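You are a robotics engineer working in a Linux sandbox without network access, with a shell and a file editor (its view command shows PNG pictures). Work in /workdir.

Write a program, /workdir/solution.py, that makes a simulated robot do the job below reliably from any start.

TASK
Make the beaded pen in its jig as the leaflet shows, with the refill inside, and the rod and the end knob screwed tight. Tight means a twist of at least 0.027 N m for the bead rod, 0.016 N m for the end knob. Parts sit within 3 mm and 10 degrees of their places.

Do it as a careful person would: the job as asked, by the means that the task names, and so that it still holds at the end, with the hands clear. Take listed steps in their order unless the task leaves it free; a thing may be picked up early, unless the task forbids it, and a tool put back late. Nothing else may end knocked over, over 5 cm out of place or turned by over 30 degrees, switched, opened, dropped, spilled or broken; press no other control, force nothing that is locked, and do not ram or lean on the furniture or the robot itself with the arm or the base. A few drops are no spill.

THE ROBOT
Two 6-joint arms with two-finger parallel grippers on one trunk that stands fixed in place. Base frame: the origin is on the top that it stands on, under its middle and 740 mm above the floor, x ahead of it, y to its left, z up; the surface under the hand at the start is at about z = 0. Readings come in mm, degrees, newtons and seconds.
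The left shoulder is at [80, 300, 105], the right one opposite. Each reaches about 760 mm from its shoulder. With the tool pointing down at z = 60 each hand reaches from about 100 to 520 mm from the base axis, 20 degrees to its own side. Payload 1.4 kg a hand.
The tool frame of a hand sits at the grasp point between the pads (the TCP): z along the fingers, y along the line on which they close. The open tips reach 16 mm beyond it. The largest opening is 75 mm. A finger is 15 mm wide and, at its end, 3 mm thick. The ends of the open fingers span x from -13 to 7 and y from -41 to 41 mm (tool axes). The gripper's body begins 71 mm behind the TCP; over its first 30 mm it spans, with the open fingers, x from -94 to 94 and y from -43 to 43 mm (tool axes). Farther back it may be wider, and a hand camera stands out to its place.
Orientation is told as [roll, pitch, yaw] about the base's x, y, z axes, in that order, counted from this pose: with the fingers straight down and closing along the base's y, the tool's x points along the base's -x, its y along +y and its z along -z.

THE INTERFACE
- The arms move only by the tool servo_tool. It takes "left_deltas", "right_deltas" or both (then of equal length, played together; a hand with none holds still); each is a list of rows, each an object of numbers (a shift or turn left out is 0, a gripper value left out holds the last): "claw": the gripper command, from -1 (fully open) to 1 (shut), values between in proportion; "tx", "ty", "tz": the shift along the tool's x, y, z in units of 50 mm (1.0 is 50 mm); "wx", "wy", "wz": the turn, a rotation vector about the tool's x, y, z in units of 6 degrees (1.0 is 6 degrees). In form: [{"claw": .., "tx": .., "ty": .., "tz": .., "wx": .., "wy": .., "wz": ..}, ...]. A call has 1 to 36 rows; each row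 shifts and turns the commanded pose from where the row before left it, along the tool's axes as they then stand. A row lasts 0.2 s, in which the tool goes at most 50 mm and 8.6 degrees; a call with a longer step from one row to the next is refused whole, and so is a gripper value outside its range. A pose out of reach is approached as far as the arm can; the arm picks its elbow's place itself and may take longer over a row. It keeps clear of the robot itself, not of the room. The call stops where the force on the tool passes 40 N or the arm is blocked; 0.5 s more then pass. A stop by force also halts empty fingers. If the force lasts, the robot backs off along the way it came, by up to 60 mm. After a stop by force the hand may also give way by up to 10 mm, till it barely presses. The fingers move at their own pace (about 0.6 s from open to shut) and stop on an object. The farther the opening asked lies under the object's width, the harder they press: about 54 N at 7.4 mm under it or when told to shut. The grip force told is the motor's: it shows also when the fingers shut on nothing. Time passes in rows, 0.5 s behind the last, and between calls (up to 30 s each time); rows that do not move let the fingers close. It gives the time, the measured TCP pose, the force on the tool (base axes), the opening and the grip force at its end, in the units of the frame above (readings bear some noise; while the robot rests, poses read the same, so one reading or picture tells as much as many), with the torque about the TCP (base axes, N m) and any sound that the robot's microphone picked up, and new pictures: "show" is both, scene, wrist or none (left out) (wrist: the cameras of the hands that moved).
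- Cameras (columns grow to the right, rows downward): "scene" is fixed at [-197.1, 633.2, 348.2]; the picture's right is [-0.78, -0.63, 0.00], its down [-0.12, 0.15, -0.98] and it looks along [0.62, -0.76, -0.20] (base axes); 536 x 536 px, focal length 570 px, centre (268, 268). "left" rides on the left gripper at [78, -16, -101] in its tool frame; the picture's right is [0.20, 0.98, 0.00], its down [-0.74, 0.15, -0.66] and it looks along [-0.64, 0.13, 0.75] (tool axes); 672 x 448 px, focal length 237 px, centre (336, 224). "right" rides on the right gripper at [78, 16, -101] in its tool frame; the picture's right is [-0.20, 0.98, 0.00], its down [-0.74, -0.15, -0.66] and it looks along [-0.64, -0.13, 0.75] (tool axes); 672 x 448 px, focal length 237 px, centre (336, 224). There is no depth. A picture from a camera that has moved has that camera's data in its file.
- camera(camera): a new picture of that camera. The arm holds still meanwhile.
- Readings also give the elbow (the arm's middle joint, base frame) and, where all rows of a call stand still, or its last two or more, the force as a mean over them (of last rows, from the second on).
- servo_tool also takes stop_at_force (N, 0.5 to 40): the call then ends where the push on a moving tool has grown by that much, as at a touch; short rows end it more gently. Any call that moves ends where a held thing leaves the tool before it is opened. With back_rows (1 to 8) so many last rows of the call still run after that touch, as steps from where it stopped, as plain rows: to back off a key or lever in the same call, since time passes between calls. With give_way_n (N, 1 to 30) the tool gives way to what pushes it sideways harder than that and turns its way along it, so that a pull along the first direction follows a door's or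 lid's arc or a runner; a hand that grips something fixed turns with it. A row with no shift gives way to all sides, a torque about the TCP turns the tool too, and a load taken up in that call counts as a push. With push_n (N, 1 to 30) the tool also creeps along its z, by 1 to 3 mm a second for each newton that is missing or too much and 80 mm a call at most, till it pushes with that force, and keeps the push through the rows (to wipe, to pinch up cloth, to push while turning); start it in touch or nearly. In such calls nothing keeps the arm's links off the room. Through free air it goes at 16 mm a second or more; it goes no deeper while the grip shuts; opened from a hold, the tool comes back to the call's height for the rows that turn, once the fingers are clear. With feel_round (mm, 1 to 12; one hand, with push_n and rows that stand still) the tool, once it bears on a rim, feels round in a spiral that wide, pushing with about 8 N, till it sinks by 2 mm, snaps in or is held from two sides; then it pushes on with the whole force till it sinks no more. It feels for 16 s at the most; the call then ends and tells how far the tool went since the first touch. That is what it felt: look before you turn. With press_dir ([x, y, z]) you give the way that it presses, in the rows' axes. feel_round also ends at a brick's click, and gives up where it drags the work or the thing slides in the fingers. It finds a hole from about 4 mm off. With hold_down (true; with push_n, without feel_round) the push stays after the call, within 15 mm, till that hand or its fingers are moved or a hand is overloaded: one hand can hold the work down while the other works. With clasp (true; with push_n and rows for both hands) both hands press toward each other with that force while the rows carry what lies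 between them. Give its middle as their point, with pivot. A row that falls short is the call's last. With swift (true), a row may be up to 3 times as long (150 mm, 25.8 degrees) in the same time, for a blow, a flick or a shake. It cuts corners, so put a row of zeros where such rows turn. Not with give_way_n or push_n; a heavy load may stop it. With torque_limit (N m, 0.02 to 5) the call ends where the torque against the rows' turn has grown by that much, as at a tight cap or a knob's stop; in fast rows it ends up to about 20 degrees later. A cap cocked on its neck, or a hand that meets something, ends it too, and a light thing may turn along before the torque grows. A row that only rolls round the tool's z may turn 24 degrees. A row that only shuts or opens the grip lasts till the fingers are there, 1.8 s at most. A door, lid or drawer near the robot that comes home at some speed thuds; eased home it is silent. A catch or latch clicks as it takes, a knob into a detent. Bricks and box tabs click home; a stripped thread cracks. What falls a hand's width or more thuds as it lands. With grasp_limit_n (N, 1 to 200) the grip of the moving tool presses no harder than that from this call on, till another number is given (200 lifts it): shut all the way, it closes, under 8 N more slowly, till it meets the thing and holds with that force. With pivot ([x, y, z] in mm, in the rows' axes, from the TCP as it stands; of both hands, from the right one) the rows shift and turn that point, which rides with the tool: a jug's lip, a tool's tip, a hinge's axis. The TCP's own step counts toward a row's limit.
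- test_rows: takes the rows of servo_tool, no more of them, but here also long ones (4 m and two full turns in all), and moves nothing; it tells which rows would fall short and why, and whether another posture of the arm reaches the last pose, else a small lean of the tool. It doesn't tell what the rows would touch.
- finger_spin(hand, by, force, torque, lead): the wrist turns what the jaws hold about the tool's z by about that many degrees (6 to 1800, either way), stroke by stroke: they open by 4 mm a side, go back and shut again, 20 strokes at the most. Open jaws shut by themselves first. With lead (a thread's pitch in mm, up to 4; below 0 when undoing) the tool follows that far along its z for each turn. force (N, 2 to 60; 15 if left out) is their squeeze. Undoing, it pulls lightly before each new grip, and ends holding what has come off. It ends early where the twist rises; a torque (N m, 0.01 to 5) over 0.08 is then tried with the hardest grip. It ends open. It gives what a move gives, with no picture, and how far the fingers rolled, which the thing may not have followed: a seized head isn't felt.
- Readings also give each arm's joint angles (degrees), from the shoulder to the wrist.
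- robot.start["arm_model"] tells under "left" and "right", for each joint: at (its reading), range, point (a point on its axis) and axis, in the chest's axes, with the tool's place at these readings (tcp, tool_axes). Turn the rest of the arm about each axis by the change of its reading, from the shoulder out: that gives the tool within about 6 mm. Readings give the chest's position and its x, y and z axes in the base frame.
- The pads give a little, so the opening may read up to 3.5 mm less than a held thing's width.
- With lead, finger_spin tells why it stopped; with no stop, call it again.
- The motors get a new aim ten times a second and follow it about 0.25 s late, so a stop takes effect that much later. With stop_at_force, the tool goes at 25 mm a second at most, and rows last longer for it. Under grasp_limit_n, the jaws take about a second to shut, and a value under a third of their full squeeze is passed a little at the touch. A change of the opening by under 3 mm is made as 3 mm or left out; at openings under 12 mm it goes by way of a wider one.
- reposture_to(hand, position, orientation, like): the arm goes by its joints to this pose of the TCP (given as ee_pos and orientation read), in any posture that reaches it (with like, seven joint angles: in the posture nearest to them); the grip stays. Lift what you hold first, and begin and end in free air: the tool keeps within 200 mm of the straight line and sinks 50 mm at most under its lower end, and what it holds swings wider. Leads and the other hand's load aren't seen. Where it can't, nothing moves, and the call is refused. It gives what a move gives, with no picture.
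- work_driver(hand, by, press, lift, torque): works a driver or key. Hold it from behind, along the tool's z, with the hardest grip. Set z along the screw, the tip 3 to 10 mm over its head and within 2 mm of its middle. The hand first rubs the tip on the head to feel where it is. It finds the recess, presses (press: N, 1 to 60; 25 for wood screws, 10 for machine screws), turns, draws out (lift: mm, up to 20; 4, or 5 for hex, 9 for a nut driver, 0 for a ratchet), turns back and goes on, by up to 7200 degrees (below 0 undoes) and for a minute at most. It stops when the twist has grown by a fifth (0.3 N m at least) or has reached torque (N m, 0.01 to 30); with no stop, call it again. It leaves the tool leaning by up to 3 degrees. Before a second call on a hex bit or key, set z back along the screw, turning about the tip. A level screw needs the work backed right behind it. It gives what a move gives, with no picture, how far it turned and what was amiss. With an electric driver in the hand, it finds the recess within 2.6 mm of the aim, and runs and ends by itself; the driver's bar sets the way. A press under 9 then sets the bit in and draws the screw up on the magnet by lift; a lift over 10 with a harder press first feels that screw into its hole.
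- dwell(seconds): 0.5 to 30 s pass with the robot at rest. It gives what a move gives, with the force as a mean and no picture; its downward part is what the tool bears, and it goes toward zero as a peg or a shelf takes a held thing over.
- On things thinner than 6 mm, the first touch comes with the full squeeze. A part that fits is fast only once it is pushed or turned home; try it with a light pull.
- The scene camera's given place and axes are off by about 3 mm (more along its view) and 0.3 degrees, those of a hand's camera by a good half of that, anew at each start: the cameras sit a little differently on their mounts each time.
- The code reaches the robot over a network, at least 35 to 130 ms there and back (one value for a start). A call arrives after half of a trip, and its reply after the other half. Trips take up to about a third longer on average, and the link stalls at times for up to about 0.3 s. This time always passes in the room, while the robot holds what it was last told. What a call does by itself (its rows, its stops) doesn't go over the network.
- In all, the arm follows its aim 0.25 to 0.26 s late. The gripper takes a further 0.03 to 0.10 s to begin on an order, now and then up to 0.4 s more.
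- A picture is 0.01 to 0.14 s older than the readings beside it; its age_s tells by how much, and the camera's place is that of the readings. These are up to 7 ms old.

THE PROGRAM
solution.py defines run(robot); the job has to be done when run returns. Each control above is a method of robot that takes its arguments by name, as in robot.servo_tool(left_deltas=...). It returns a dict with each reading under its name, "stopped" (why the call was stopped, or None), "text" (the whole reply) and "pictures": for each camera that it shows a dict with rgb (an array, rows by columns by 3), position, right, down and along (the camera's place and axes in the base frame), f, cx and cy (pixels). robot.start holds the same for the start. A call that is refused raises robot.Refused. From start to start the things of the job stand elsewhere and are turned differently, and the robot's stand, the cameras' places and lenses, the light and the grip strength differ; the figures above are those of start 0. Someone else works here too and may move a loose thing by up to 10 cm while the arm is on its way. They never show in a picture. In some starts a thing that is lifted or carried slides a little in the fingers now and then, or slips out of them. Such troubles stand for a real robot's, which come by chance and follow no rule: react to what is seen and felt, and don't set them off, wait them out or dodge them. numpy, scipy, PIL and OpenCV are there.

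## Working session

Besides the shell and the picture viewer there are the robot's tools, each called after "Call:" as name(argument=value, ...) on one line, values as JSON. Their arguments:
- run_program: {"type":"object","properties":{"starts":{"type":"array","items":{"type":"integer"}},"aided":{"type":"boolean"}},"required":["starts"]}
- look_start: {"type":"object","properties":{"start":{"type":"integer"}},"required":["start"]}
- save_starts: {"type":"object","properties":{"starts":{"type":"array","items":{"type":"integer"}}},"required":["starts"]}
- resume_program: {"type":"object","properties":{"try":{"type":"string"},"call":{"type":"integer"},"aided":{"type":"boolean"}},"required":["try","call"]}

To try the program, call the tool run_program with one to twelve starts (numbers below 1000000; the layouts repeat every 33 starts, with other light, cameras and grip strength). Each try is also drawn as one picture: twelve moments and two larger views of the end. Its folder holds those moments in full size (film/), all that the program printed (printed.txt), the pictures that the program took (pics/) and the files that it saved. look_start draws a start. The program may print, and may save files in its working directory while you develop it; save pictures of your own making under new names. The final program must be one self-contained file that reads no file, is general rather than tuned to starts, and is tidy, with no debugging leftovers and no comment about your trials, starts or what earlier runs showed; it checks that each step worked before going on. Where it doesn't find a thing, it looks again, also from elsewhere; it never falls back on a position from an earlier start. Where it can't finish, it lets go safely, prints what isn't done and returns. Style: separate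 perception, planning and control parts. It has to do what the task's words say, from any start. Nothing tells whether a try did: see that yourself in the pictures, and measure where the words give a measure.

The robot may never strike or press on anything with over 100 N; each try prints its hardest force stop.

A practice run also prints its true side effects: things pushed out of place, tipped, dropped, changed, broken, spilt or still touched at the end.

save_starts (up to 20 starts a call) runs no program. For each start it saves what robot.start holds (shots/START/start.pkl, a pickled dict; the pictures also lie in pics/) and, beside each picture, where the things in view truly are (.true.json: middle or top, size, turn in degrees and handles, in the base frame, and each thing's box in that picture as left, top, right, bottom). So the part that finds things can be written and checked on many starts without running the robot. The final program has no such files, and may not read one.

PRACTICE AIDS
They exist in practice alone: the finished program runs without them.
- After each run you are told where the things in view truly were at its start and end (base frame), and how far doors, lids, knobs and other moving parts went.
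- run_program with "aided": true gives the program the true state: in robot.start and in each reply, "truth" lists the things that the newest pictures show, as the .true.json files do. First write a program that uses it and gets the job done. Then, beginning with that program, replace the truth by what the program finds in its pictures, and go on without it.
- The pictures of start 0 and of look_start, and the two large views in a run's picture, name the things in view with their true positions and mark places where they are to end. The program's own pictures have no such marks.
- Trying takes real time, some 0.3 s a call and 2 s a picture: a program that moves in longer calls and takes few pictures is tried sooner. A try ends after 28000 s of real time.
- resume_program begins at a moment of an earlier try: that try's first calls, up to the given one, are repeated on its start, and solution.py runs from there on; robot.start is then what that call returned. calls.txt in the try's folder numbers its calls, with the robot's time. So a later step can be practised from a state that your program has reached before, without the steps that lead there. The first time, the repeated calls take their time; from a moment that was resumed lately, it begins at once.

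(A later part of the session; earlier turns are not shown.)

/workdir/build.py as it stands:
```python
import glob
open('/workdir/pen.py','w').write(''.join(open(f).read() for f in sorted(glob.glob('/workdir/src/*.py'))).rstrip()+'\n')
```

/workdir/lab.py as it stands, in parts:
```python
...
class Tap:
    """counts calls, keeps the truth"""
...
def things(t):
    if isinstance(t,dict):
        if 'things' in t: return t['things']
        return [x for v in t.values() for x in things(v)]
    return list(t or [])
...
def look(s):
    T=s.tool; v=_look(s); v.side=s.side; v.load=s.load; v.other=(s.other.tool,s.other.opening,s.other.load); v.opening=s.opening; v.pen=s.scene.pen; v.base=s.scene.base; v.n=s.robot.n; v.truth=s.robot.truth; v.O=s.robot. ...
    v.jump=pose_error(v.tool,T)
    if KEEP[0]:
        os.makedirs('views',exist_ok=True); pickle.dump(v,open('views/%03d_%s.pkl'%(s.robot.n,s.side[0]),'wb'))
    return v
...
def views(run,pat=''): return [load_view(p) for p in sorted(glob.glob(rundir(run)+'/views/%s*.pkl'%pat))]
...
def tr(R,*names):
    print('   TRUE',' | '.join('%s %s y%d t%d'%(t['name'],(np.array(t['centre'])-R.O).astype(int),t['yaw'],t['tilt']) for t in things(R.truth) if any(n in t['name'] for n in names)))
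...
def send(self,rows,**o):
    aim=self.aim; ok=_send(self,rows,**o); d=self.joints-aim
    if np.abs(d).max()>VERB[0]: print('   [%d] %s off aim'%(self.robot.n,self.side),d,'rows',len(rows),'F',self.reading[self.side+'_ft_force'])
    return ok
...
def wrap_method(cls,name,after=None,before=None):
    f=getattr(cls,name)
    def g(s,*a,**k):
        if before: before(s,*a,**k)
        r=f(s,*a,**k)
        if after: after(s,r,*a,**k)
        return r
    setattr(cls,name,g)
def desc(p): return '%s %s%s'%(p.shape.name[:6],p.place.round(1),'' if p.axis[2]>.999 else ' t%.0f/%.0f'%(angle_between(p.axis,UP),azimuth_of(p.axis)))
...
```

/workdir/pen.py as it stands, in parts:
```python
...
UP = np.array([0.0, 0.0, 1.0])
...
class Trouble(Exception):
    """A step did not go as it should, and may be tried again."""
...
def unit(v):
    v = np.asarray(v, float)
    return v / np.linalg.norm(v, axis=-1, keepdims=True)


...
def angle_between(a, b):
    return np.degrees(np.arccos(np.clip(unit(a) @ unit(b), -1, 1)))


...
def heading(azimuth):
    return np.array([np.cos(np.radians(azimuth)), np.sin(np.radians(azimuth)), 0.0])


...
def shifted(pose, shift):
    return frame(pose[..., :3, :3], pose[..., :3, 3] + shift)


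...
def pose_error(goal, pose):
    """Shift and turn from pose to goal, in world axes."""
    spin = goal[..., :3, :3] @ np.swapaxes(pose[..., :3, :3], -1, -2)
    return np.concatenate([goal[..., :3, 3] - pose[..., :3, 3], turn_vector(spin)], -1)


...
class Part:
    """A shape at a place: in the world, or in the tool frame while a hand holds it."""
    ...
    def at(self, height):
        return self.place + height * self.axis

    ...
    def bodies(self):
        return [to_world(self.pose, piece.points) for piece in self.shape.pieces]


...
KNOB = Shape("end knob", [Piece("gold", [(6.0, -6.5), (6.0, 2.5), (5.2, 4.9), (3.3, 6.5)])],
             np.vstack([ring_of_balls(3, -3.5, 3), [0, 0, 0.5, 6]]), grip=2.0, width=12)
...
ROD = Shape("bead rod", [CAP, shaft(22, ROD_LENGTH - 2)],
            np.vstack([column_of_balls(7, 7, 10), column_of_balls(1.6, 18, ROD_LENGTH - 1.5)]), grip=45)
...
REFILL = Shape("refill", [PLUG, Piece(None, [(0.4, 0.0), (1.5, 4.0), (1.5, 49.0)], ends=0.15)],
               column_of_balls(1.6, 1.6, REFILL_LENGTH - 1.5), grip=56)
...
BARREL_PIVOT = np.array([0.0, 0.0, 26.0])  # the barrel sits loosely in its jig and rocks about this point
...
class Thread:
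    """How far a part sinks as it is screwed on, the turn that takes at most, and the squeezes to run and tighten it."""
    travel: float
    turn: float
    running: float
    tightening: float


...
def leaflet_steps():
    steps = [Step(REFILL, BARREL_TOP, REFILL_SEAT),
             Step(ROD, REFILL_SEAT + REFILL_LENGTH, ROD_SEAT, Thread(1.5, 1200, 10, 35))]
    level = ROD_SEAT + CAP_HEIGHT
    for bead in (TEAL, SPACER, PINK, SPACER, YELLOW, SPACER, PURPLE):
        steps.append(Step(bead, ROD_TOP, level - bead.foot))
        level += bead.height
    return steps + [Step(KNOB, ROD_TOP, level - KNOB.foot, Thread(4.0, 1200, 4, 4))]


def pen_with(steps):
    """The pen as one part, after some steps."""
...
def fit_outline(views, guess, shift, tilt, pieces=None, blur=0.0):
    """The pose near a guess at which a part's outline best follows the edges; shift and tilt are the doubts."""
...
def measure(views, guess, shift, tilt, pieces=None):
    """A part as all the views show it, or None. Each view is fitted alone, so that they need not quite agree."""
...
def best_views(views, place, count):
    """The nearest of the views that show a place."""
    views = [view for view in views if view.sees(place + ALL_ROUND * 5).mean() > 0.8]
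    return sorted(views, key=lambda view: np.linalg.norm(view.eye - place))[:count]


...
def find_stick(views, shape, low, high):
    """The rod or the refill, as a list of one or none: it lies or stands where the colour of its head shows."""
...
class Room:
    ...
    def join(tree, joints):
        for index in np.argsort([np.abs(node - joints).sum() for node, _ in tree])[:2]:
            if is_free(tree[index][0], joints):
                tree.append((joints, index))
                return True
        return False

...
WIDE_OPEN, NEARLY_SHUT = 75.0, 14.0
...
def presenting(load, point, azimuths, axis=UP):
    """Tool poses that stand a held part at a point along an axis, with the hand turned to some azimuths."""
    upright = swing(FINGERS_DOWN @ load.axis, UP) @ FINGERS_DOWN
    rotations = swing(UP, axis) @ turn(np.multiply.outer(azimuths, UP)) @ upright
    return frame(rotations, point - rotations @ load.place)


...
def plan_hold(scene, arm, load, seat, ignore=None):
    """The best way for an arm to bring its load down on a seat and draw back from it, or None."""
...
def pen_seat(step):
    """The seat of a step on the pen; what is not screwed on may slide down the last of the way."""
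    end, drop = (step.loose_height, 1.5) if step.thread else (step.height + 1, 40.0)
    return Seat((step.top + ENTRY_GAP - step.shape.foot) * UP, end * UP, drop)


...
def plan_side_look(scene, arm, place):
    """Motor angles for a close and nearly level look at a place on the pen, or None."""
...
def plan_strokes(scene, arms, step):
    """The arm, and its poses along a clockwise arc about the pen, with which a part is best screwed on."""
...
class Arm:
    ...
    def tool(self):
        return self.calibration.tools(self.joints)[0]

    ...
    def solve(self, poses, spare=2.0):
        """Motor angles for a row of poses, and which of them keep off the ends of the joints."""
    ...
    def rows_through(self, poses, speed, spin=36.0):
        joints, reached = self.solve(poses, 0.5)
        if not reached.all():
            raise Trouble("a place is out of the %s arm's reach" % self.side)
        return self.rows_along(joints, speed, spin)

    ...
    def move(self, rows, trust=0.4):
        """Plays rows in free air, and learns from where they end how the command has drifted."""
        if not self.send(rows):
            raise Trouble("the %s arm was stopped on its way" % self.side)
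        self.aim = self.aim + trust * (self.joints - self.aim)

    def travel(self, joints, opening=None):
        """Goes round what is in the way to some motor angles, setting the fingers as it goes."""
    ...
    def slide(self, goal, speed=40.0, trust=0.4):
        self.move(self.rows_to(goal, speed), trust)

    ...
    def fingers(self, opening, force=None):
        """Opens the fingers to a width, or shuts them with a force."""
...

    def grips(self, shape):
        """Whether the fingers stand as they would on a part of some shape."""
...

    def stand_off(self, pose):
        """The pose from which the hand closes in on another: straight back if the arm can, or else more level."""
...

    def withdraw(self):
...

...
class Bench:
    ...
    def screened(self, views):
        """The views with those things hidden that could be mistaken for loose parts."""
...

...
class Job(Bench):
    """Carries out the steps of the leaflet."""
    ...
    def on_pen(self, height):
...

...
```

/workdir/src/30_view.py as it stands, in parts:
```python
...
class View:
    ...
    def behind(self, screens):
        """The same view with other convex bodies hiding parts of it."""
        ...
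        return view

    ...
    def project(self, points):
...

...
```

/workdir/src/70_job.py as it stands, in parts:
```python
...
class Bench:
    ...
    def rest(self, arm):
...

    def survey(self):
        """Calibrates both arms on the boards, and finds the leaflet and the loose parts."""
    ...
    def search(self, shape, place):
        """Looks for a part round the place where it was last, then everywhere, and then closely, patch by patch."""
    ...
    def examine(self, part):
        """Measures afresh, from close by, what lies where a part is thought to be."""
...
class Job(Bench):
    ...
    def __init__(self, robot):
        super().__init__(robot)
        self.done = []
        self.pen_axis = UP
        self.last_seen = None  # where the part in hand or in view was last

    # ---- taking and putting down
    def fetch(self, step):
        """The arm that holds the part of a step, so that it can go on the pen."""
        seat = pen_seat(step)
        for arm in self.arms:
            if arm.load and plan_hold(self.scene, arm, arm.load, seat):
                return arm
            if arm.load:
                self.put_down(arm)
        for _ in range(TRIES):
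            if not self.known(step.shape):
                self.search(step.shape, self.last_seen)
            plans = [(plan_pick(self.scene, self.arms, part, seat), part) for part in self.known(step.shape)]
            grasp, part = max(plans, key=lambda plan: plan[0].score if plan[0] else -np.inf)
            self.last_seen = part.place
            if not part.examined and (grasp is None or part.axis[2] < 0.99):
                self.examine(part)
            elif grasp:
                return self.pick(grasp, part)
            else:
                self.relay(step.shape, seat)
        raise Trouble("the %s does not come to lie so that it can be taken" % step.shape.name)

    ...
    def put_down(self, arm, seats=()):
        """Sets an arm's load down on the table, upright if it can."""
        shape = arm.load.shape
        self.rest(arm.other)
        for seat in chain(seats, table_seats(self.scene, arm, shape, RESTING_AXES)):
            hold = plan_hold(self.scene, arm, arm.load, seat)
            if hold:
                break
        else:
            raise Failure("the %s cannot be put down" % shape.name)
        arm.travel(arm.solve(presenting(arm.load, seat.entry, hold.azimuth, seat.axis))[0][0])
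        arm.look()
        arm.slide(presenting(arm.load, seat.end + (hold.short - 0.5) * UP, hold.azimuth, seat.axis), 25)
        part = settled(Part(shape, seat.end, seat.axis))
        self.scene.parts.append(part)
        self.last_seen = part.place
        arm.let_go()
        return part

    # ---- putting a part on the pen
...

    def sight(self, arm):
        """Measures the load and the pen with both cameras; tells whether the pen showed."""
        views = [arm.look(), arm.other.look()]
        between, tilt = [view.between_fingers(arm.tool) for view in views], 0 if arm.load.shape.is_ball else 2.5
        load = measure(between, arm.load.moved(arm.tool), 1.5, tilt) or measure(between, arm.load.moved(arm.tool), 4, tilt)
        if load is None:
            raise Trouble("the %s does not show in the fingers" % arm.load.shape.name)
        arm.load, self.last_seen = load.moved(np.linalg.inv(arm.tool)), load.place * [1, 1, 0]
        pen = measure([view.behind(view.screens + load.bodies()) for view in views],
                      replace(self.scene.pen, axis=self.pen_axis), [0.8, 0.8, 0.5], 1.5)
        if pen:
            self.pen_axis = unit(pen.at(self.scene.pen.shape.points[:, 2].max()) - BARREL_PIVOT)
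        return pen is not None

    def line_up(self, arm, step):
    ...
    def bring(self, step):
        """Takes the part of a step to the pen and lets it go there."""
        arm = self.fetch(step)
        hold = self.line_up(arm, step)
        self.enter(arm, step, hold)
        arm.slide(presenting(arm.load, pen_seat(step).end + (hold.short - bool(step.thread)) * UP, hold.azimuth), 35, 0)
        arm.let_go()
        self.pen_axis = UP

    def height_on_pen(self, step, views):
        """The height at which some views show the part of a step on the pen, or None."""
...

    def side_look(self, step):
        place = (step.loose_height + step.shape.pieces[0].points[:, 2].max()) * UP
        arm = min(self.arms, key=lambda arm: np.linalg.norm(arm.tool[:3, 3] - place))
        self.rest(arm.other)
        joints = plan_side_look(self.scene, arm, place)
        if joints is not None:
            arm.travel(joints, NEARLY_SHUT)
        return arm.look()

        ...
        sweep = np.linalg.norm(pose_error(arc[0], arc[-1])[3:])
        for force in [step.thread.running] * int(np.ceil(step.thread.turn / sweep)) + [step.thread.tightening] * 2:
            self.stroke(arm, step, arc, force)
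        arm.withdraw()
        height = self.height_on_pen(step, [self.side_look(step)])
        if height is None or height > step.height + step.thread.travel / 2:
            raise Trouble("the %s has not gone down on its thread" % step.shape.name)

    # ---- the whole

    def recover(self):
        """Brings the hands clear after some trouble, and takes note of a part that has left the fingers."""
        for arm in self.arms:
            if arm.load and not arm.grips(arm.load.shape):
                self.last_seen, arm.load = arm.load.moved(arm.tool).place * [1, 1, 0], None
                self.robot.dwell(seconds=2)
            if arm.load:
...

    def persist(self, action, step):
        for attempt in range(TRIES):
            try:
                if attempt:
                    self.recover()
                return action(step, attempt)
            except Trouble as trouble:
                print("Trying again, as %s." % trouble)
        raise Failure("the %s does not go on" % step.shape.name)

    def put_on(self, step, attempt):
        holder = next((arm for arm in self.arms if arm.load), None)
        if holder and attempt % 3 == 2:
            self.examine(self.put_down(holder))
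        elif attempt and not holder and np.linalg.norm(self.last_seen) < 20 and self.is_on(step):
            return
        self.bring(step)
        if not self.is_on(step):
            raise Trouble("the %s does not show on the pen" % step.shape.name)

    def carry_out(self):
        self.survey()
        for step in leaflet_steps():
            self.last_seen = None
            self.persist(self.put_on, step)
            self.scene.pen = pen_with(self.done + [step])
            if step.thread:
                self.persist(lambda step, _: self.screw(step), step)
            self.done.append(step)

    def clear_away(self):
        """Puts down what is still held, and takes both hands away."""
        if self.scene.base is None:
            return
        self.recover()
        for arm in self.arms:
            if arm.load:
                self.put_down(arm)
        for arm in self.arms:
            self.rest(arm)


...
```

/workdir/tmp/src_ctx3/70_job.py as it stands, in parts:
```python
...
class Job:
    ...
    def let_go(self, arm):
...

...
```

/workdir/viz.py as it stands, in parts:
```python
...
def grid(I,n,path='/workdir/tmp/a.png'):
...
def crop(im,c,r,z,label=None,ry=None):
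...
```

```bash
cd /workdir && sed -n '/PICK teal/,/\[261\] height/p' runs/029_start4/printed.txt | cut -c1-190; ls runs/029_start4/views | awk '$0>"160" && $0<"225"' | tr '\n' ' '; cat > tmp/g4.py <<'EOF'
import sys; sys.path.insert(0,'/workdir')
from lab import *
from viz import grid,crop
run=sys.argv[1]; c=np.array(eval(sys.argv[2]),float); I=[]
for n in sys.argv[3:]:
    v=views(run,'%03d'%int(n))[0]; p=v.project(c); I.append(crop(v.rgb.astype(np.uint8),p,60,3.5,'%s %s'%(n,v.side)))
    print(n,' | '.join('%s %s t%d'%(t['name'][:6],(np.array(t['centre'])-v.O).astype(int),t['tilt']) for t in things(v.truth) if np.linalg.norm(np.array(t['centre'])-v.O-c)<110))
grid(I,3)
EOF
python3 tmp/g4.py 029 "(-37.8,-192.3,10.8)" $(ls runs/029_start4/views | awk '$0>"200" && $0<"219"' | cut -c1-3)
```

```text
[154] PICK teal b [ 87.2 -64.1   7.6] left 7.8 lean 25 open 28
   settle x1 [ 0.27 -0.51  0.4 ]
   grip 14.6 13N [ 1.47 -0.12 10.47]
   [168] sight inhand [-0.48  0.91 -0.8 ] 0.0deg foot [  1.17  -0.18 186.04] off [-1.13  1.07] pen tilt 0.9 
   settle x6 [ 0.15 -0.18  0.8 ]
   [177] sight inhand [ 0.45 -0.08 -0.49] 0.0deg foot [  0.47  -1.06 176.05] off [-1.17 -0.25] pen tilt 0.7 
   [180] sight inhand [ 0.05 -0.05 -0.09] 0.0deg foot [  2.99  -2.24 175.4 ] off [-0.71 -0.52] pen tilt 1.6 
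Trying again, as the teal bead did not go on.
[181] RECOVER
   [187] sight inhand [ 0.22 -0.95  0.89] 0.0deg foot [  3.17  -1.7  186.14] off [ 1.73 -1.36] pen tilt 0.5 
   settle x1 [ 0.34 -0.2  -0.91]
   [191] sight inhand [-0.04  0.01  0.12] 0.0deg foot [  0.64   0.02 177.31] off [-0.62  0.36] pen tilt 0.5 
   [194] sight inhand [ 0.17 -0.06 -0.3 ] 0.0deg foot [  2.25  -1.66 168.71] off [-0.25 -0.3 ] pen tilt 1.1 
   [199] height -0.2
[199] PICK spacer [ -37.8 -192.3   10.8] left 7.7 lean 25 open 24
   settle x6 [-0.72  0.62 -1.13]
[215] EXAMINE
   [222] note ['spacer [ -10.7 -162.3   11. ]']
Trying again, as the fingers did not shut on the spacer bead.
[222] RECOVER
[222] PICK spacer [ -44.9 -255.    19.6] right 6.6 lean 35 open 24
   settle x0 [-0.14 -0.04 -0.4 ]
   grip 10.9 20N [ 1.19  0.81 10.76]
   [232] right off aim [-0.05 -1.1   1.55 -1.07  0.38  0.29] rows 17 F [-0.4, -1.5, -1.7]
   [235] sight inhand [-0.22 -0.41  0.06] 0.3deg foot [  2.04  -1.76 188.2 ] off [-2.03 -0.55] pen tilt 1.5 
   [236] right off aim [-0.03  1.19 -2.1   1.48  0.17  0.09] rows 2 F [2.7, 3.0, 1.6]
   settle x6 [0.47 1.31 0.97]
   [244] sight inhand [ 0.1  -0.24 -0.31] 0.8deg foot [  2.49  -2.55 176.43] off [-0.95 -1.15] pen tilt 1.4 
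   settle x3 [ 0.47  0.34 -0.21]
   [249] sight inhand [-0.03  0.02  0.03] 0.7deg foot [  2.67  -2.05 176.04] off [-0.93 -1.  ] pen tilt 1.4 
   settle x2 [-0.32 -0.15  0.66]
   [253] sight inhand [ 0.31 -0.   -0.38] 0.8deg foot [  3.64  -1.56 176.53] off [ 0.08 -0.09] pen tilt 1.5 
   [256] sight inhand [-0.36  0.32  0.54] 1.1deg foot [  3.95  -0.37 167.81] off [0.05 0.42] pen tilt 1.6 
   [261] height 0.18
160_l.pkl 163_l.pkl 167_l.pkl 168_r.pkl 176_l.pkl 177_r.pkl 179_l.pkl 180_r.pkl 186_l.pkl 187_r.pkl 190_l.pkl 191_r.pkl 193_l.pkl 194_r.pkl 198_l.pkl 199_r.pkl 202_l.pkl 206_l.pkl 218_r.pkl 220_r.pkl 222_r.pkl 224_r.pkl 202 spacer [ -11 -162   11] t0 | spacer [ -45 -255   20] t0 | yellow [-112 -167    7] t0 | spacer [ -38 -192   11] t0 | orange [   0 -210   24] t0 | white  [  45 -255   24] t0
206 spacer [ -11 -162   11] t0 | spacer [ -45 -255   20] t0 | yellow [-112 -167    7] t0 | spacer [  33 -185   11] t0 | orange [   0 -210   24] t0 | white  [  45 -255   24] t0
218 spacer [ -11 -162   11] t0 | spacer [ -45 -255   20] t0 | yellow [-112 -167    7] t0 | spacer [  33 -185   11] t0 | orange [   0 -210   24] t0 | white  [  45 -255   24] t0
```

View /workdir/tmp/a.png

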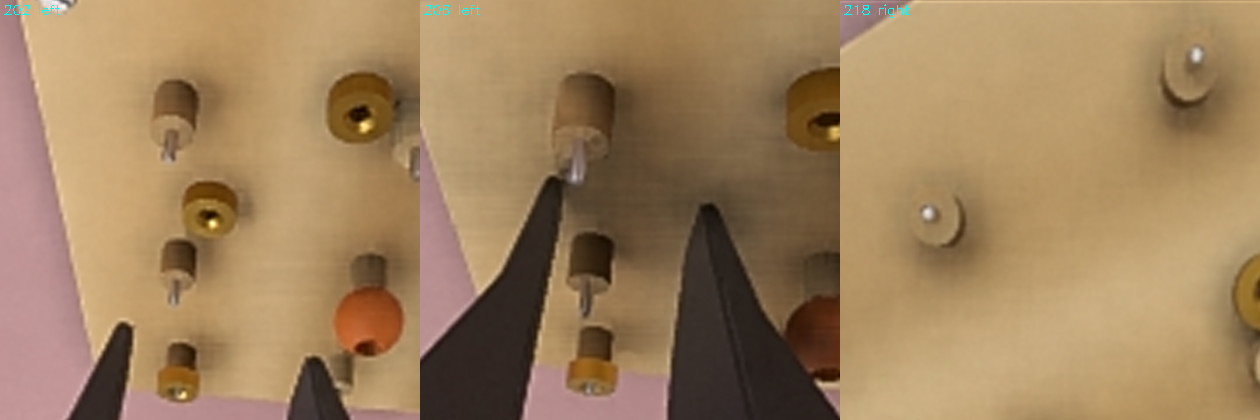

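```bash
cd /workdir && cat > tmp/e3.py <<'EOF'
import sys; sys.path.insert(0,'/workdir/tmp'); from ed import *
sub('20','Thread(1.5, 1200, 10, 35)','Thread(1.5, 1100, 10, 40)')
sub('20','level - KNOB.foot, Thread(4.0, 1200, 4, 4))','level + 1 - KNOB.foot, Thread(3.0, 2300, 5, 14))')
sub('20','the turn that takes at most, and','the turn that takes, and')
sub('70','''        self.last_seen = None  # where the part in hand or in view was last
''','''        self.last_seen = None  # where the part of the present step was last
        self.heights = []  # how high that part has stood on its thread
''')
sub('70','''        pen = measure([view.behind(view.screens + load.bodies()) for view in views],
                      replace(self.scene.pen, axis=self.pen_axis), [0.8, 0.8, 0.5], 1.5)
        if pen:
            self.pen_axis = unit(pen.at(self.scene.pen.shape.points[:, 2].max()) - BARREL_PIVOT)
        return pen is not None
''','''        return self.sight_pen([view.behind(view.screens + load.bodies()) for view in views])
''')
sub('70','''    def sight(self, arm):''','''    def sight_pen(self, views):
        """Measures how the pen leans in its jig; tells whether it showed."""
        pen = measure(views, replace(self.scene.pen, axis=self.pen_axis), [0.8, 0.8, 0.5], 1.5)
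        if pen:
            self.pen_axis = unit(pen.at(self.scene.pen.shape.points[:, 2].max()) - BARREL_PIVOT)
        return pen is not None

    def sight(self, arm):''')
sub('70','''        arm = self.fetch(step)
''','''        arm = self.fetch(step)
''')
sub('70','''        arm.let_go()
        self.pen_axis = UP
''','''        self.scene.pen, self.pen_axis = pen_with(self.done + [step]), UP
        arm.let_go()
''')
sub('70','''                self.search(step.shape, self.last_seen)
''','''                self.search(step.shape, self.last_seen)
            self.scene.pen = pen_with(self.done)
''')
cut('70','    def side_look(self, step):','    # ---- the whole','''    def side_look(self, arm, step):
        """A nearly level view of the place of a step on the pen."""
        self.rest(arm.other)
        joints = plan_side_look(self.scene, arm, (step.loose_height + step.shape.pieces[0].points[:, 2].max()) * UP)
        if joints is not None:
            arm.travel(joints, NEARLY_SHUT)
        return arm.look()

    def is_on(self, step):
        """Whether the part of a step sits on the pen, if only loosely."""
        self.scene.pen = pen_with(self.done + [step])
        for arm in [None] + sorted(self.arms, key=lambda arm: np.linalg.norm(arm.tool[:2, 3])):
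            views = [self.side_look(arm, step)] if arm else [arm.look() for arm in self.arms]
            height = self.height_on_pen(step, views)
            if height and step.height - 2 < height < step.loose_height + 2:
                return True
        return False

    # ---- screwing

    def stroke(self, arm, step, arc, force):
        """Grips a part on the pen, turns it along an arc, lets go and turns back; tells whether the grip held."""
        arm.fingers(0, force)
        if not arm.grips(step.shape):
            raise Trouble("the fingers did not shut on the %s" % step.shape.name)
        held = arm.send(arm.rows_through(shifted(arc, np.outer(np.linspace(0.5, 2, len(arc)), -UP)), 100))
        arm.fingers(step.shape.width + 9)
        arm.move(arm.rows_through(arc[::-1], 100), 0.2)
        return held

    def turn_on(self, arm, step, arc, angle):
        """Turns a part on the pen by some angle, firmly at the last; the fingers slide on it once it is tight."""
        arm.travel(arm.solve(arm.stand_off(arc[0]))[0][0], step.shape.width + 20)
        arm.look()
        arm.slide(arc[0])
        arm.look()
        count = int(angle / np.linalg.norm(pose_error(arc[0], arc[-1])[3:]))
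        for force in [step.thread.running] * (count - 1) + [step.thread.tightening] * 2:
            if not any(self.stroke(arm, step, arc, force) for _ in range(3)):
                raise Trouble("the %s keeps slipping from the fingers" % step.shape.name)
        arm.withdraw()

    def screw(self, step):
        """Turns a part till it is down on its thread, two more turns do not lower it, and the pen stands upright."""
        arm, arc = plan_strokes(self.scene, self.arms, step)
        for angle in (0, step.thread.turn, 720, 720, 720):
            if angle:
                self.turn_on(arm, step, arc, angle)
            view = self.side_look(arm, step)
            height = self.height_on_pen(step, [view])
            if height is None:
                raise Trouble("the %s does not show on the pen" % step.shape.name)
            self.heights.append(height)
            down = height < max(step.height + step.thread.travel / 2, max(self.heights) - step.thread.travel / 2)
            upright = self.sight_pen([view]) and angle_between(self.pen_axis, UP) < 1
            if angle and down and upright and height > self.heights[-2] - 0.5:
                return
        raise Trouble("the %s has not gone down on its thread" % step.shape.name)

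''')
cut('70','    def put_on(self','    def clear_away','''    def put_on(self, step, attempt):
        """Takes up a step from wherever the attempt before has left it."""
        holder = next((arm for arm in self.arms if arm.load), None)
        if holder and attempt % 3 == 2:
            self.examine(self.put_down(holder))
        if holder or self.last_seen is None or np.linalg.norm(self.last_seen[:2]) > 20 or not self.is_on(step):
            self.bring(step)
            if not self.is_on(step):
                raise Trouble("the %s does not show on the pen" % step.shape.name)
        if step.thread:
            self.screw(step)

    def carry_out(self):
        self.survey()
        for step in leaflet_steps():
            self.last_seen, self.heights = None, []
            self.persist(step)
            self.done.append(step)

''')
sub('70','def persist(self, action, step):','def persist(self, step):')
sub('70','return action(step, attempt)','return self.put_on(step, attempt)')
EOF
python3 tmp/e3.py && python3 build.py && sed -n '/def fetch/,/def relay/p' src/70_job.py
```

```text
    def fetch(self, step):
        """The arm that holds the part of a step, so that it can go on the pen."""
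        seat = pen_seat(step)
        for arm in self.arms:
            if arm.load and plan_hold(self.scene, arm, arm.load, seat):
                return arm
            if arm.load:
                self.put_down(arm)
        for _ in range(TRIES):
            if not self.known(step.shape):
                self.search(step.shape, self.last_seen)
            self.scene.pen = pen_with(self.done)
            plans = [(plan_pick(self.scene, self.arms, part, seat), part) for part in self.known(step.shape)]
            grasp, part = max(plans, key=lambda plan: plan[0].score if plan[0] else -np.inf)
            self.last_seen = part.place
            if not part.examined and (grasp is None or part.axis[2] < 0.99):
                self.examine(part)
            elif grasp:
                return self.pick(grasp, part)
            else:
                self.relay(step.shape, seat)
        raise Trouble("the %s does not come to lie so that it can be taken" % step.shape.name)

    def relay(self, shape, seat):
```

```bash
cd /workdir && cat > tmp/sol_drop.py <<'EOF'
import sys; sys.path.insert(0,'/workdir')
from lab import *
_line=Job.line_up; DROPPED=set()
def line_up(self,arm,step):
    if step.shape not in DROPPED:
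        DROPPED.add(step.shape); rnd=np.random.default_rng(int(abs(self.robot.start['left_ee_pos'][0]*1000))+len(DROPPED))
        hold=plan_hold(self.scene,arm,arm.load,pen_seat(step)); off=np.r_[rnd.normal(0,6),rnd.choice([3,40,90]),0]
        arm.travel(arm.solve(presenting(arm.load,self.on_pen(step.top+12-step.shape.foot)+off,hold.azimuth))[0][0])
        arm.fingers(12); arm.fingers(0,10); print('DROP',off)
        raise Trouble('dropped')
    return _line(self,arm,step)
Job.line_up=line_up
Job.screw=lambda s,st:None
_steps=leaflet_steps
pen.leaflet_steps=lambda:_steps()[:2]
def spot(s,r,shape,views,low,high):
    tr(s.robot,shape.name.split()[-1]); pickle.dump((s.screened(views),shape,low,high,s.robot.truth,s.robot.O),open('spot_%d.pkl'%s.robot.n,'wb'))
wrap_method(Bench,'spot',spot)
def run(robot):
    pen.run(Tap(robot))
EOF
cp tmp/sol_drop.py solution.py
```

```text
(no output)
```

Call:
run_program(starts=[5,12], aided=true)

```text
start 5: the program ran to its end; ended at 424 s after 264 calls; force stops 0; side effects: none; picture: runs/030_start5/film.png
truly, at the start (base frame, mm): ink refill middle [339.0, 205.0, 39.0], turned -90.0 degrees; teal bead middle [466.0, 9.0, 7.0], turned -55.0 degrees; pink bead middle [446.0, -74.0, 10.0], turned -155.0 degrees; spacer bead middle [351.0, -196.0, 11.0], turned -80.0 degrees; yellow bead middle [400.0, 247.0, 7.0], turned 63.0 degrees; spacer bead middle [375.0, -161.0, 11.0], turned -65.0 degrees; purple bead middle [200.0, -138.0, 7.0], turned -49.0 degrees; bead rod middle [340.0, 250.0, 58.0], turned -90.0 degrees; end knob middle [333.0, -41.0, 7.0], turned 12.0 degrees; white bead middle [385.0, -205.0, 24.0], turned -90.0 degrees; orange bead middle [340.0, -160.0, 24.0], turned -90.0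 degrees; leaflet middle [613.0, 40.0, 133.0], turned -89.0 degrees
truly, at the end (base frame, mm): teal bead middle [466.0, 9.0, 7.0], turned -55.0 degrees; spacer bead middle [306.0, -131.0, 11.0], turned -109.0 degrees; pink bead middle [446.0, -74.0, 10.0], turned -155.0 degrees; spacer bead middle [351.0, -196.0, 11.0], turned -80.0 degrees; yellow bead middle [400.0, 247.0, 7.0], turned 63.0 degrees; spacer bead middle [375.0, -161.0, 11.0], turned -65.0 degrees; purple bead middle [200.0, -138.0, 7.0], turned -49.0 degrees; bead rod middle [340.0, 50.0, 126.0], turned 58.0 degrees; end knob middle [333.0, -41.0, 7.0], turned 12.0 degrees; white bead middle [385.0, -205.0, 24.0], turned -90.0 degrees; orange bead middle [340.0, -160.0, 24.0], turned -90.0 degrees; pen barrel middle [340.0, 50.0, 44.0], turned -89.0 degrees
 20N [45.87  0.17 37.27]
   [125] sight inhand [ 1.47 -0.25 -1.64] 5.0deg foot [-2.21  1.21 89.32] off [-1.34 -0.44] pen tilt 1.7 
   settle x6 [0.58 0.61 1.97]
   [134] sight inhand [ 0.93 -0.12  0.17] 0.4deg foot [-1.21  0.57 79.2 ] off [-0.58  0.98] pen tilt 0.8 
   settle x4 [-0.03  0.55  0.83]
   [140] sight inhand [0.76 0.02 0.26] 0.0deg foot [-0.68 -0.98 79.4 ] off [-0.81 -0.71] pen tilt 0.3 
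   settle x6 [-0.62 -0.87  0.14]
   [148] sight inhand [ 1.42  0.01 -0.39] 0.4deg foot [ 0.25  1.05 80.13] off [0.19 1.51] pen tilt 0.5 
   settle x6 [-0.32  0.26 -0.03]
   [156] sight inhand [0.1  0.06 1.14] 0.2deg foot [ 1.82 -1.39 81.69] off [ 1.68 -1.34] pen tilt 0.2 
   settle x5 [-0.05  0.69  0.47]
   [163] sight inhand [ 0.11 -0.01 -0.07] 0.0deg foot [-0.59 -1.63 80.83] off [-0.97 -1.85] pen tilt 0.5 
   settle x4 [ 0.11 -0.52 -0.11]
Trying again, as the refill does not come into line with the pen.
[167] RECOVER
   [173] sight inhand [ 0.1  -0.05  0.08] 0.1deg foot [ 1.82  0.11 92.31] off [1.98 0.78] pen tilt 0.6 
   settle x6 [-0.49  0.02  0.45]
   [182] sight inhand [-0.07 -0.01 -0.04] 0.1deg foot [ 1.25  0.3  81.12] off [0.96 0.34] pen tilt 0.3 
   settle x4 [0.32 0.03 1.08]
   [188] sight inhand [0.47 0.02 0.21] 0.1deg foot [-0.45 -0.92 80.01] off [-0.78 -0.78] pen tilt 0.4 
   settle x2 [-0.48  0.    0.46]
   [192] sight inhand [-0.04  0.02  0.07] 0.1deg foot [ 1.24  0.03 80.97] off [0.93 0.24] pen tilt 0.4 
   [195] sight inhand [ 0.08 -0.01 -0.17] 0.1deg foot [ 1.1   0.33 72.75] off [0.75 0.35] pen tilt 0.4 
   [200] height -0.1
[200] PICK bead r [  0. 200.   8.] left 9.4 lean 25 open 15
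   settle x1 [-0.38  0.55 -0.02]
   grip 2.7 9N [20.42 -0.47 51.58]
DROP [-8.01 90.    0.  ]
Trying again, as dropped.
[214] RECOVER
[215] SEARCH
   [224] note ['bead r [15.5 71.8  7.6] t93/53']
   TRUE bead rod [ 46 111   5] y142 t94
[224] EXAMINE
   [232] note ['bead r [15.3 71.6  7.6] t92/53']
   TRUE bead rod [ 46 111   5] y142 t94
[232] PICK bead r [15.3 71.6  7.6] t92/53 left 5.6 lean 25 open 11
   settle x0 [-0.11 -0.27 -0.33]
   grip 2.3 19N [41.9  -0.3  30.57]
   [246] sight inhand [0.02 0.35 0.01] 1.7deg foot [-0.7   1.46 97.09] off [-0.9   1.82] pen tilt 0.3 
   settle x5 [-0.17 -0.26 -1.27]
   [254] sight inhand [ 0.07 -0.01  0.03] 0.1deg foot [ 0.44 -0.29 89.17] off [0.19 0.03] pen tilt 0.4 
   [257] sight inhand [ 0.1  -0.04 -0.19] 0.1deg foot [-0.51  0.29 79.11] off [-0.56  0.5 ] pen tilt 0.2 
   [262] height 2.36
[262] RECOVER
The pen is complete.

start 12: the program ran to its end; ended at 114 s after 64 calls; force stops 0; side effects: none; picture: runs/030_start12/film.png
truly, at the start (base frame, mm): ink refill middle [339.0, 155.0, 39.0], turned -90.0 degrees; teal bead middle [294.0, 115.0, 7.0], turned 132.0 degrees; spacer bead middle [310.0, -164.0, 11.0], turned -75.0 degrees; pink bead middle [405.0, 116.0, 10.0], turned -22.0 degrees; spacer bead middle [295.0, -255.0, 20.0], turned -90.0 degrees; yellow bead middle [196.0, -248.0, 7.0], turned -149.0 degrees; spacer bead middle [293.0, -221.0, 11.0], turned -88.0 degrees; purple bead middle [336.0, 111.0, 7.0], turned 93.0 degrees; bead rod middle [340.0, 200.0, 58.0], turned -90.0 degrees; end knob middle [422.0, -74.0, 7.0], turned 73.0 degrees; white bead middle [385.0, -255.0, 24.0], turned -90.0 degrees; orange bead middle [340.0, -210.0, 24.0], turned -90.0 degrees; leaflet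 middle [555.0, -41.0, 133.0], turned -93.0 degrees; pen barrel middle [340.0, 0.0, 44.0], turned -90.0 degrees
truly, at the end (base frame, mm): ink refill middle [308.0, 132.0, 9.0], turned -180.0 degrees; teal bead middle [296.0, 117.0, 7.0], turned 124.0 degrees; spacer bead middle [310.0, -164.0, 11.0], turned -75.0 degrees; pink bead middle [405.0, 116.0, 10.0], turned -22.0 degrees; spacer bead middle [295.0, -255.0, 20.0], turned -90.0 degrees; yellow bead middle [196.0, -248.0, 7.0], turned -149.0 degrees; spacer bead middle [293.0, -221.0, 11.0], turned -88.0 degrees; purple bead middle [336.0, 111.0, 7.0], turned 93.0 degrees; bead rod middle [340.0, 200.0, 58.0], turned -90.0 degrees; end knob middle [422.0, -74.0, 7.0], turned 73.0 degrees; orange bead middle [340.0, -210.0, 24.0], turned -90.0 degrees; white bead middle [385.0, -255.0, 24.0], turned -90.0 degrees; pen barrel middle [340.0, 0.0, 44.0], turned -90.0 degrees; leaflet middle [555.0, -41.0, 133.0], turned -93.0 degrees
screws left [5, 4, 7, 5, 8, 3, 3] mounts 5 [0.13 0.09 0.13]
screws right [8, 4, 5, 8, 6, 2, 4] mounts 4 [0.12 0.1  0.08]
survey ['OFF teal bead [-46. 115.   7.] t80 as teal b [-45.5 115.5   7.7] t89/25'] extra []
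state 32
[32] PICK refill [  0. 155.   8.] left 8.9 lean 25 open 15
   settle x0 [ 0.51 -0.05 -0.68]
   grip 1.7 21N [24.28  0.07 61.98]
   [43 servo_tool] None heard: thud
DROP [-2.07 90.    0.  ]
Trying again, as dropped.
[44] RECOVER
[45] SEARCH
   [55] note ['refill [-34.6 101.5   8.7] t90/87']
   TRUE ink refill [-32 132   9] y-180 t90
[55] EXAMINE
   [63] note ['refill [-31.3 101.6   5.1] t85/91']
   TRUE ink refill [-32 132   9] y-180 t90
[63] RELAY
Stopped, as no hand can get at the refill where it lies.
[63] RECOVER
Not done: refill, bead rod.
```

```bash
cd /workdir && head -32 runs/030_start5/printed.txt | cut -c1-170; cat > tmp/g5.py <<'EOF'
import sys; sys.path.insert(0,'/workdir')
from lab import *
from viz import grid,crop
I=[]
for p in sys.argv[1:]:
    V,shape,low,high,T,O=pickle.load(open(p,'rb')); t=time.time(); r=find_stick(V,shape,low,high); print(p,[desc(x) for x in r],'%.1fs'%(time.time()-t))
    c=[np.array(t['centre'])-O for t in things(T) if shape.name.split()[-1] in t['name']][0]
    for v in V[:4]:
        px=v.project(c); z=3.0; im=crop(v.rgb.astype(np.uint8),px,55,z,v.side)
        for x in r:
            for h in np.linspace(0,shape.height,5):
                q=(v.project(x.at(h))-px+55)*z; cv2.circle(im,tuple(np.round(q).astype(int).tolist()),2,(0,255,0),-1)
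        I.append(im)
    I+=[I[-1]*0]*(-len(I)%4)
grid(I,4)
EOF
python3 tmp/g5.py runs/030_start12/spot_*.pkl $(ls runs/030_start5/spot_*.pkl | tail -2)
```

```text
screws left [7, 4, 8, 7, 8, 3, 6] mounts 8 [0.13 0.1  0.07]
screws right [7, 2, 7, 6, 6, 2, 3] mounts 4 [0.08 0.13 0.1 ]
survey [] extra []
state 32
[32] PICK refill [  0. 155.   8.] left 9.1 lean 25 open 15
   settle x0 [ 0.64 -0.04 -0.48]
   grip 2.3 13N [24.25 -0.09 60.82]
   [43 servo_tool] None heard: thud
DROP [-3.31 40.    0.  ]
Trying again, as dropped.
[44] RECOVER
[45] SEARCH
   [51] right off aim [-0.58 -1.71  0.7   0.55  1.3   0.01] rows 15 F [-0.9, -4.2, 0.6]
   [54] note ['refill [-10.9  45.3   1.6] t90/144']
   TRUE ink refill [-36  63   1] y-126 t90
[54] EXAMINE
   [61] note ['refill [-10.5  45.9   1.6] t90/145']
   TRUE ink refill [-36  63   1] y-126 t90
[61] PICK refill [-10.5  45.9   1.6] t90/145 left 6.3 lean 40 open 15
   settle x2 [-0.26  0.3  -0.21]
   grip 1.9 18N [-38.55   2.12  51.25]
   [76] sight inhand [-1.66  0.1   0.66] 1.4deg foot [ 1.01 -1.21 90.58] off [ 1.01 -1.21] pen tilt 0.0 NOPEN
Trying again, as the top of the pen does not show.
[76] RECOVER
[76] PUT_DOWN
[82] EXAMINE
   [89] note []
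   TRUE ink refill [-118   23    1] y-41 t90
[89] SEARCH
   [100] note ['refill [-137.3   -1.3    1.5] t90/50']
   TRUE ink refill [-118   23    1] y-41 t90
[100] EXAMINE
runs/030_start12/spot_55.pkl ['refill [-34.6 101.5   8.7] t90/87'] 0.5s
runs/030_start12/spot_63.pkl ['refill [-31.3 101.6   5.1] t85/91'] 0.8s
runs/030_start5/spot_61.pkl ['refill [-10.5  45.9   1.6] t90/145'] 0.7s
runs/030_start5/spot_89.pkl [] 0.0s
```

View /workdir/tmp/a.png

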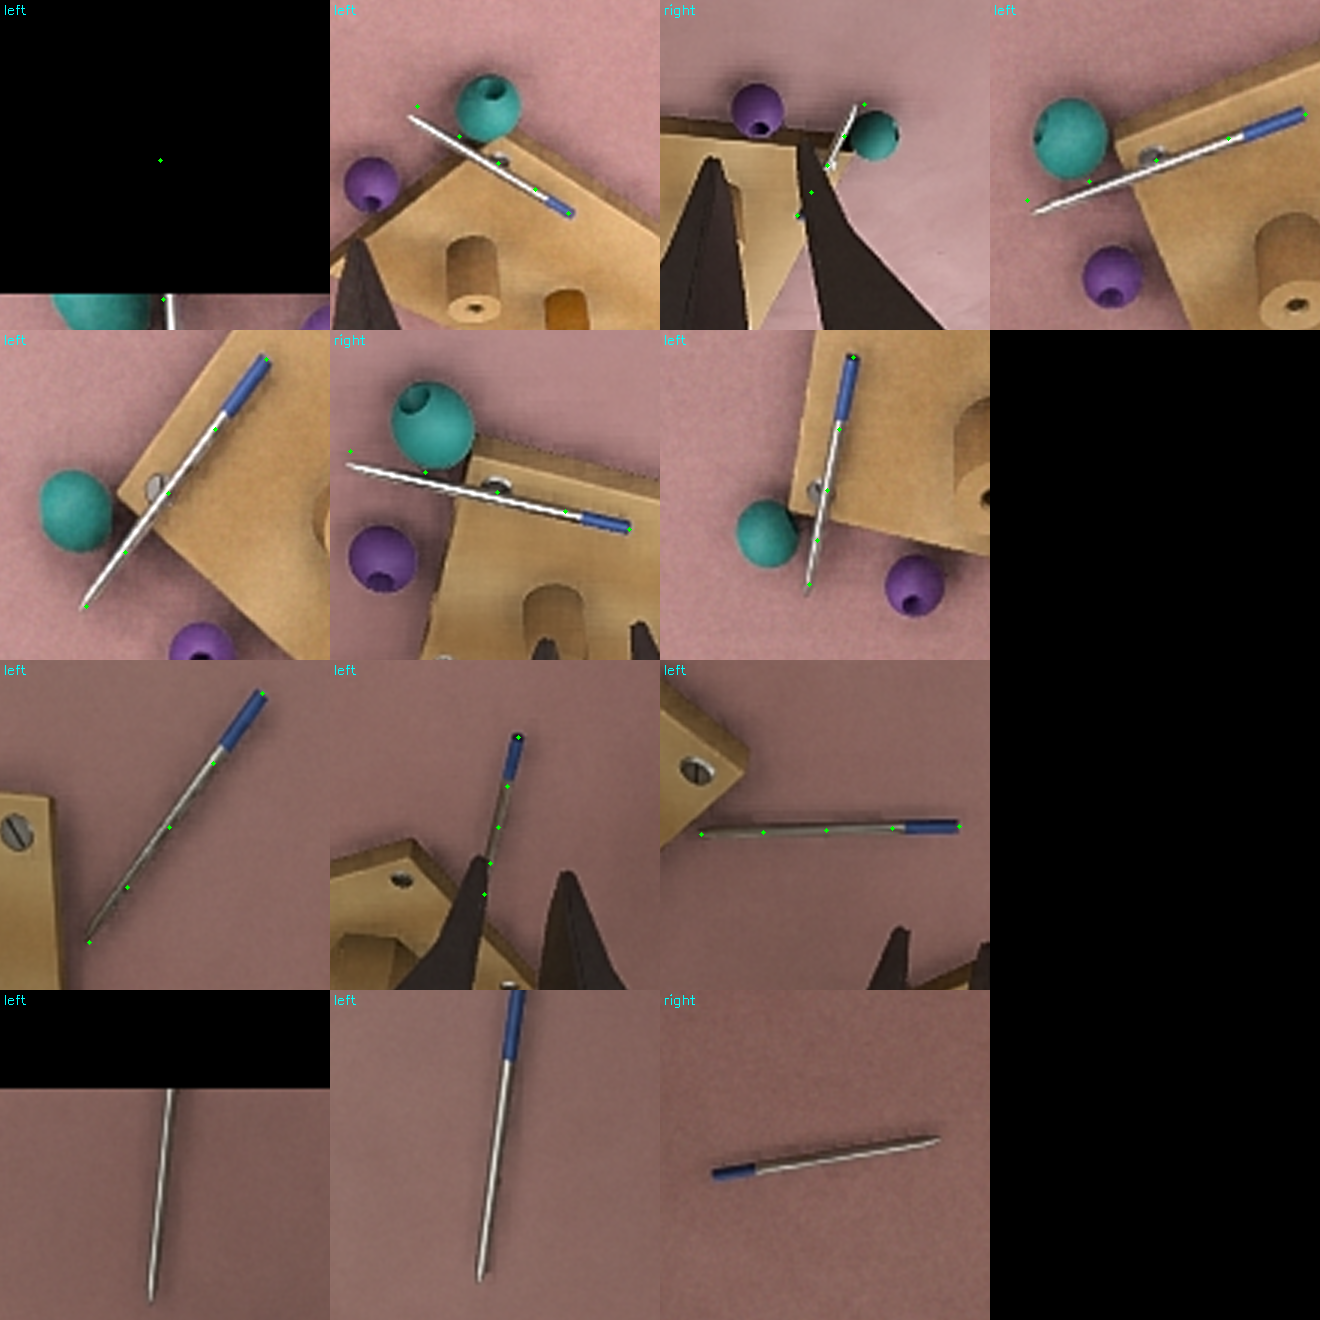

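```bash
cd /workdir && cat > tmp/g6.py <<'EOF'
import sys; sys.path.insert(0,'/workdir')
from lab import *
for p in sorted(glob.glob('runs/03*/spot_*.pkl')):
    V,shape,low,high,T,O=pickle.load(open(p,'rb'))
    if shape not in (ROD,REFILL): continue
    t=[t for t in things(T) if shape.name.split()[-1] in t['name']]
    t0=time.time(); r=find_stick(V,shape,low,high); t0=time.time()-t0
    if not t: print(p,'no truth',r); continue
    t=t[0]; c=np.array(t['centre'])-O+[0,0,.3]
    ax=heading(t['yaw']-90)*np.sin(np.radians(t['tilt']))+UP*np.cos(np.radians(t['tilt']))
    true=Part(shape,c-ax*shape.height/2,ax); near=best_views(V,true.at(shape.pieces[0].points[:,2].mean()),4) or V
    ft=fit_outline(near,true,.4,.5)
    s=''
    if r:
        f=fit_outline(near,r[0],.05,.05); s='found %.3f'%f.support+' err foot %s top %s'%(r[0].place-true.place,r[0].at(shape.height)-true.at(shape.height))
    print(p[5:],'%.1fs'%t0,'true %.3f %d'%(ft.support,ft.points),s)
EOF
python3 tmp/g6.py
```

```text
030_start12/spot_55.pkl 0.6s true 0.405 259 found 0.499 err foot [-2.62  0.53 -0.6 ] top [ 1.    0.43 -0.53]
030_start12/spot_63.pkl 0.9s true 0.482 456 found 0.523 err foot [ 0.74  0.62 -4.21] top [-0.13  0.41  0.79]
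030_start5/spot_100.pkl 0.9s true 0.315 556 found 0.385 err foot [-39.67 -47.65   0.21] top [40.74 46.73  0.37]
030_start5/spot_106.pkl 0.8s true 0.390 311 found 0.529 err foot [-40.05 -47.07  -1.09] top [40.64 47.05  0.63]
030_start5/spot_224.pkl 4.1s true 0.469 423 
030_start5/spot_232.pkl 0.1s true 0.453 294 
030_start5/spot_54.pkl 0.6s true 0.474 234 found 0.467 err foot [0.04 0.53 0.34] top [0.11 0.61 0.76]
030_start5/spot_61.pkl 0.8s true 0.509 368 found 0.481 err foot [0.46 1.08 0.34] top [0.12 0.6  0.65]
030_start5/spot_89.pkl 0.0s true 0.315 408 
```

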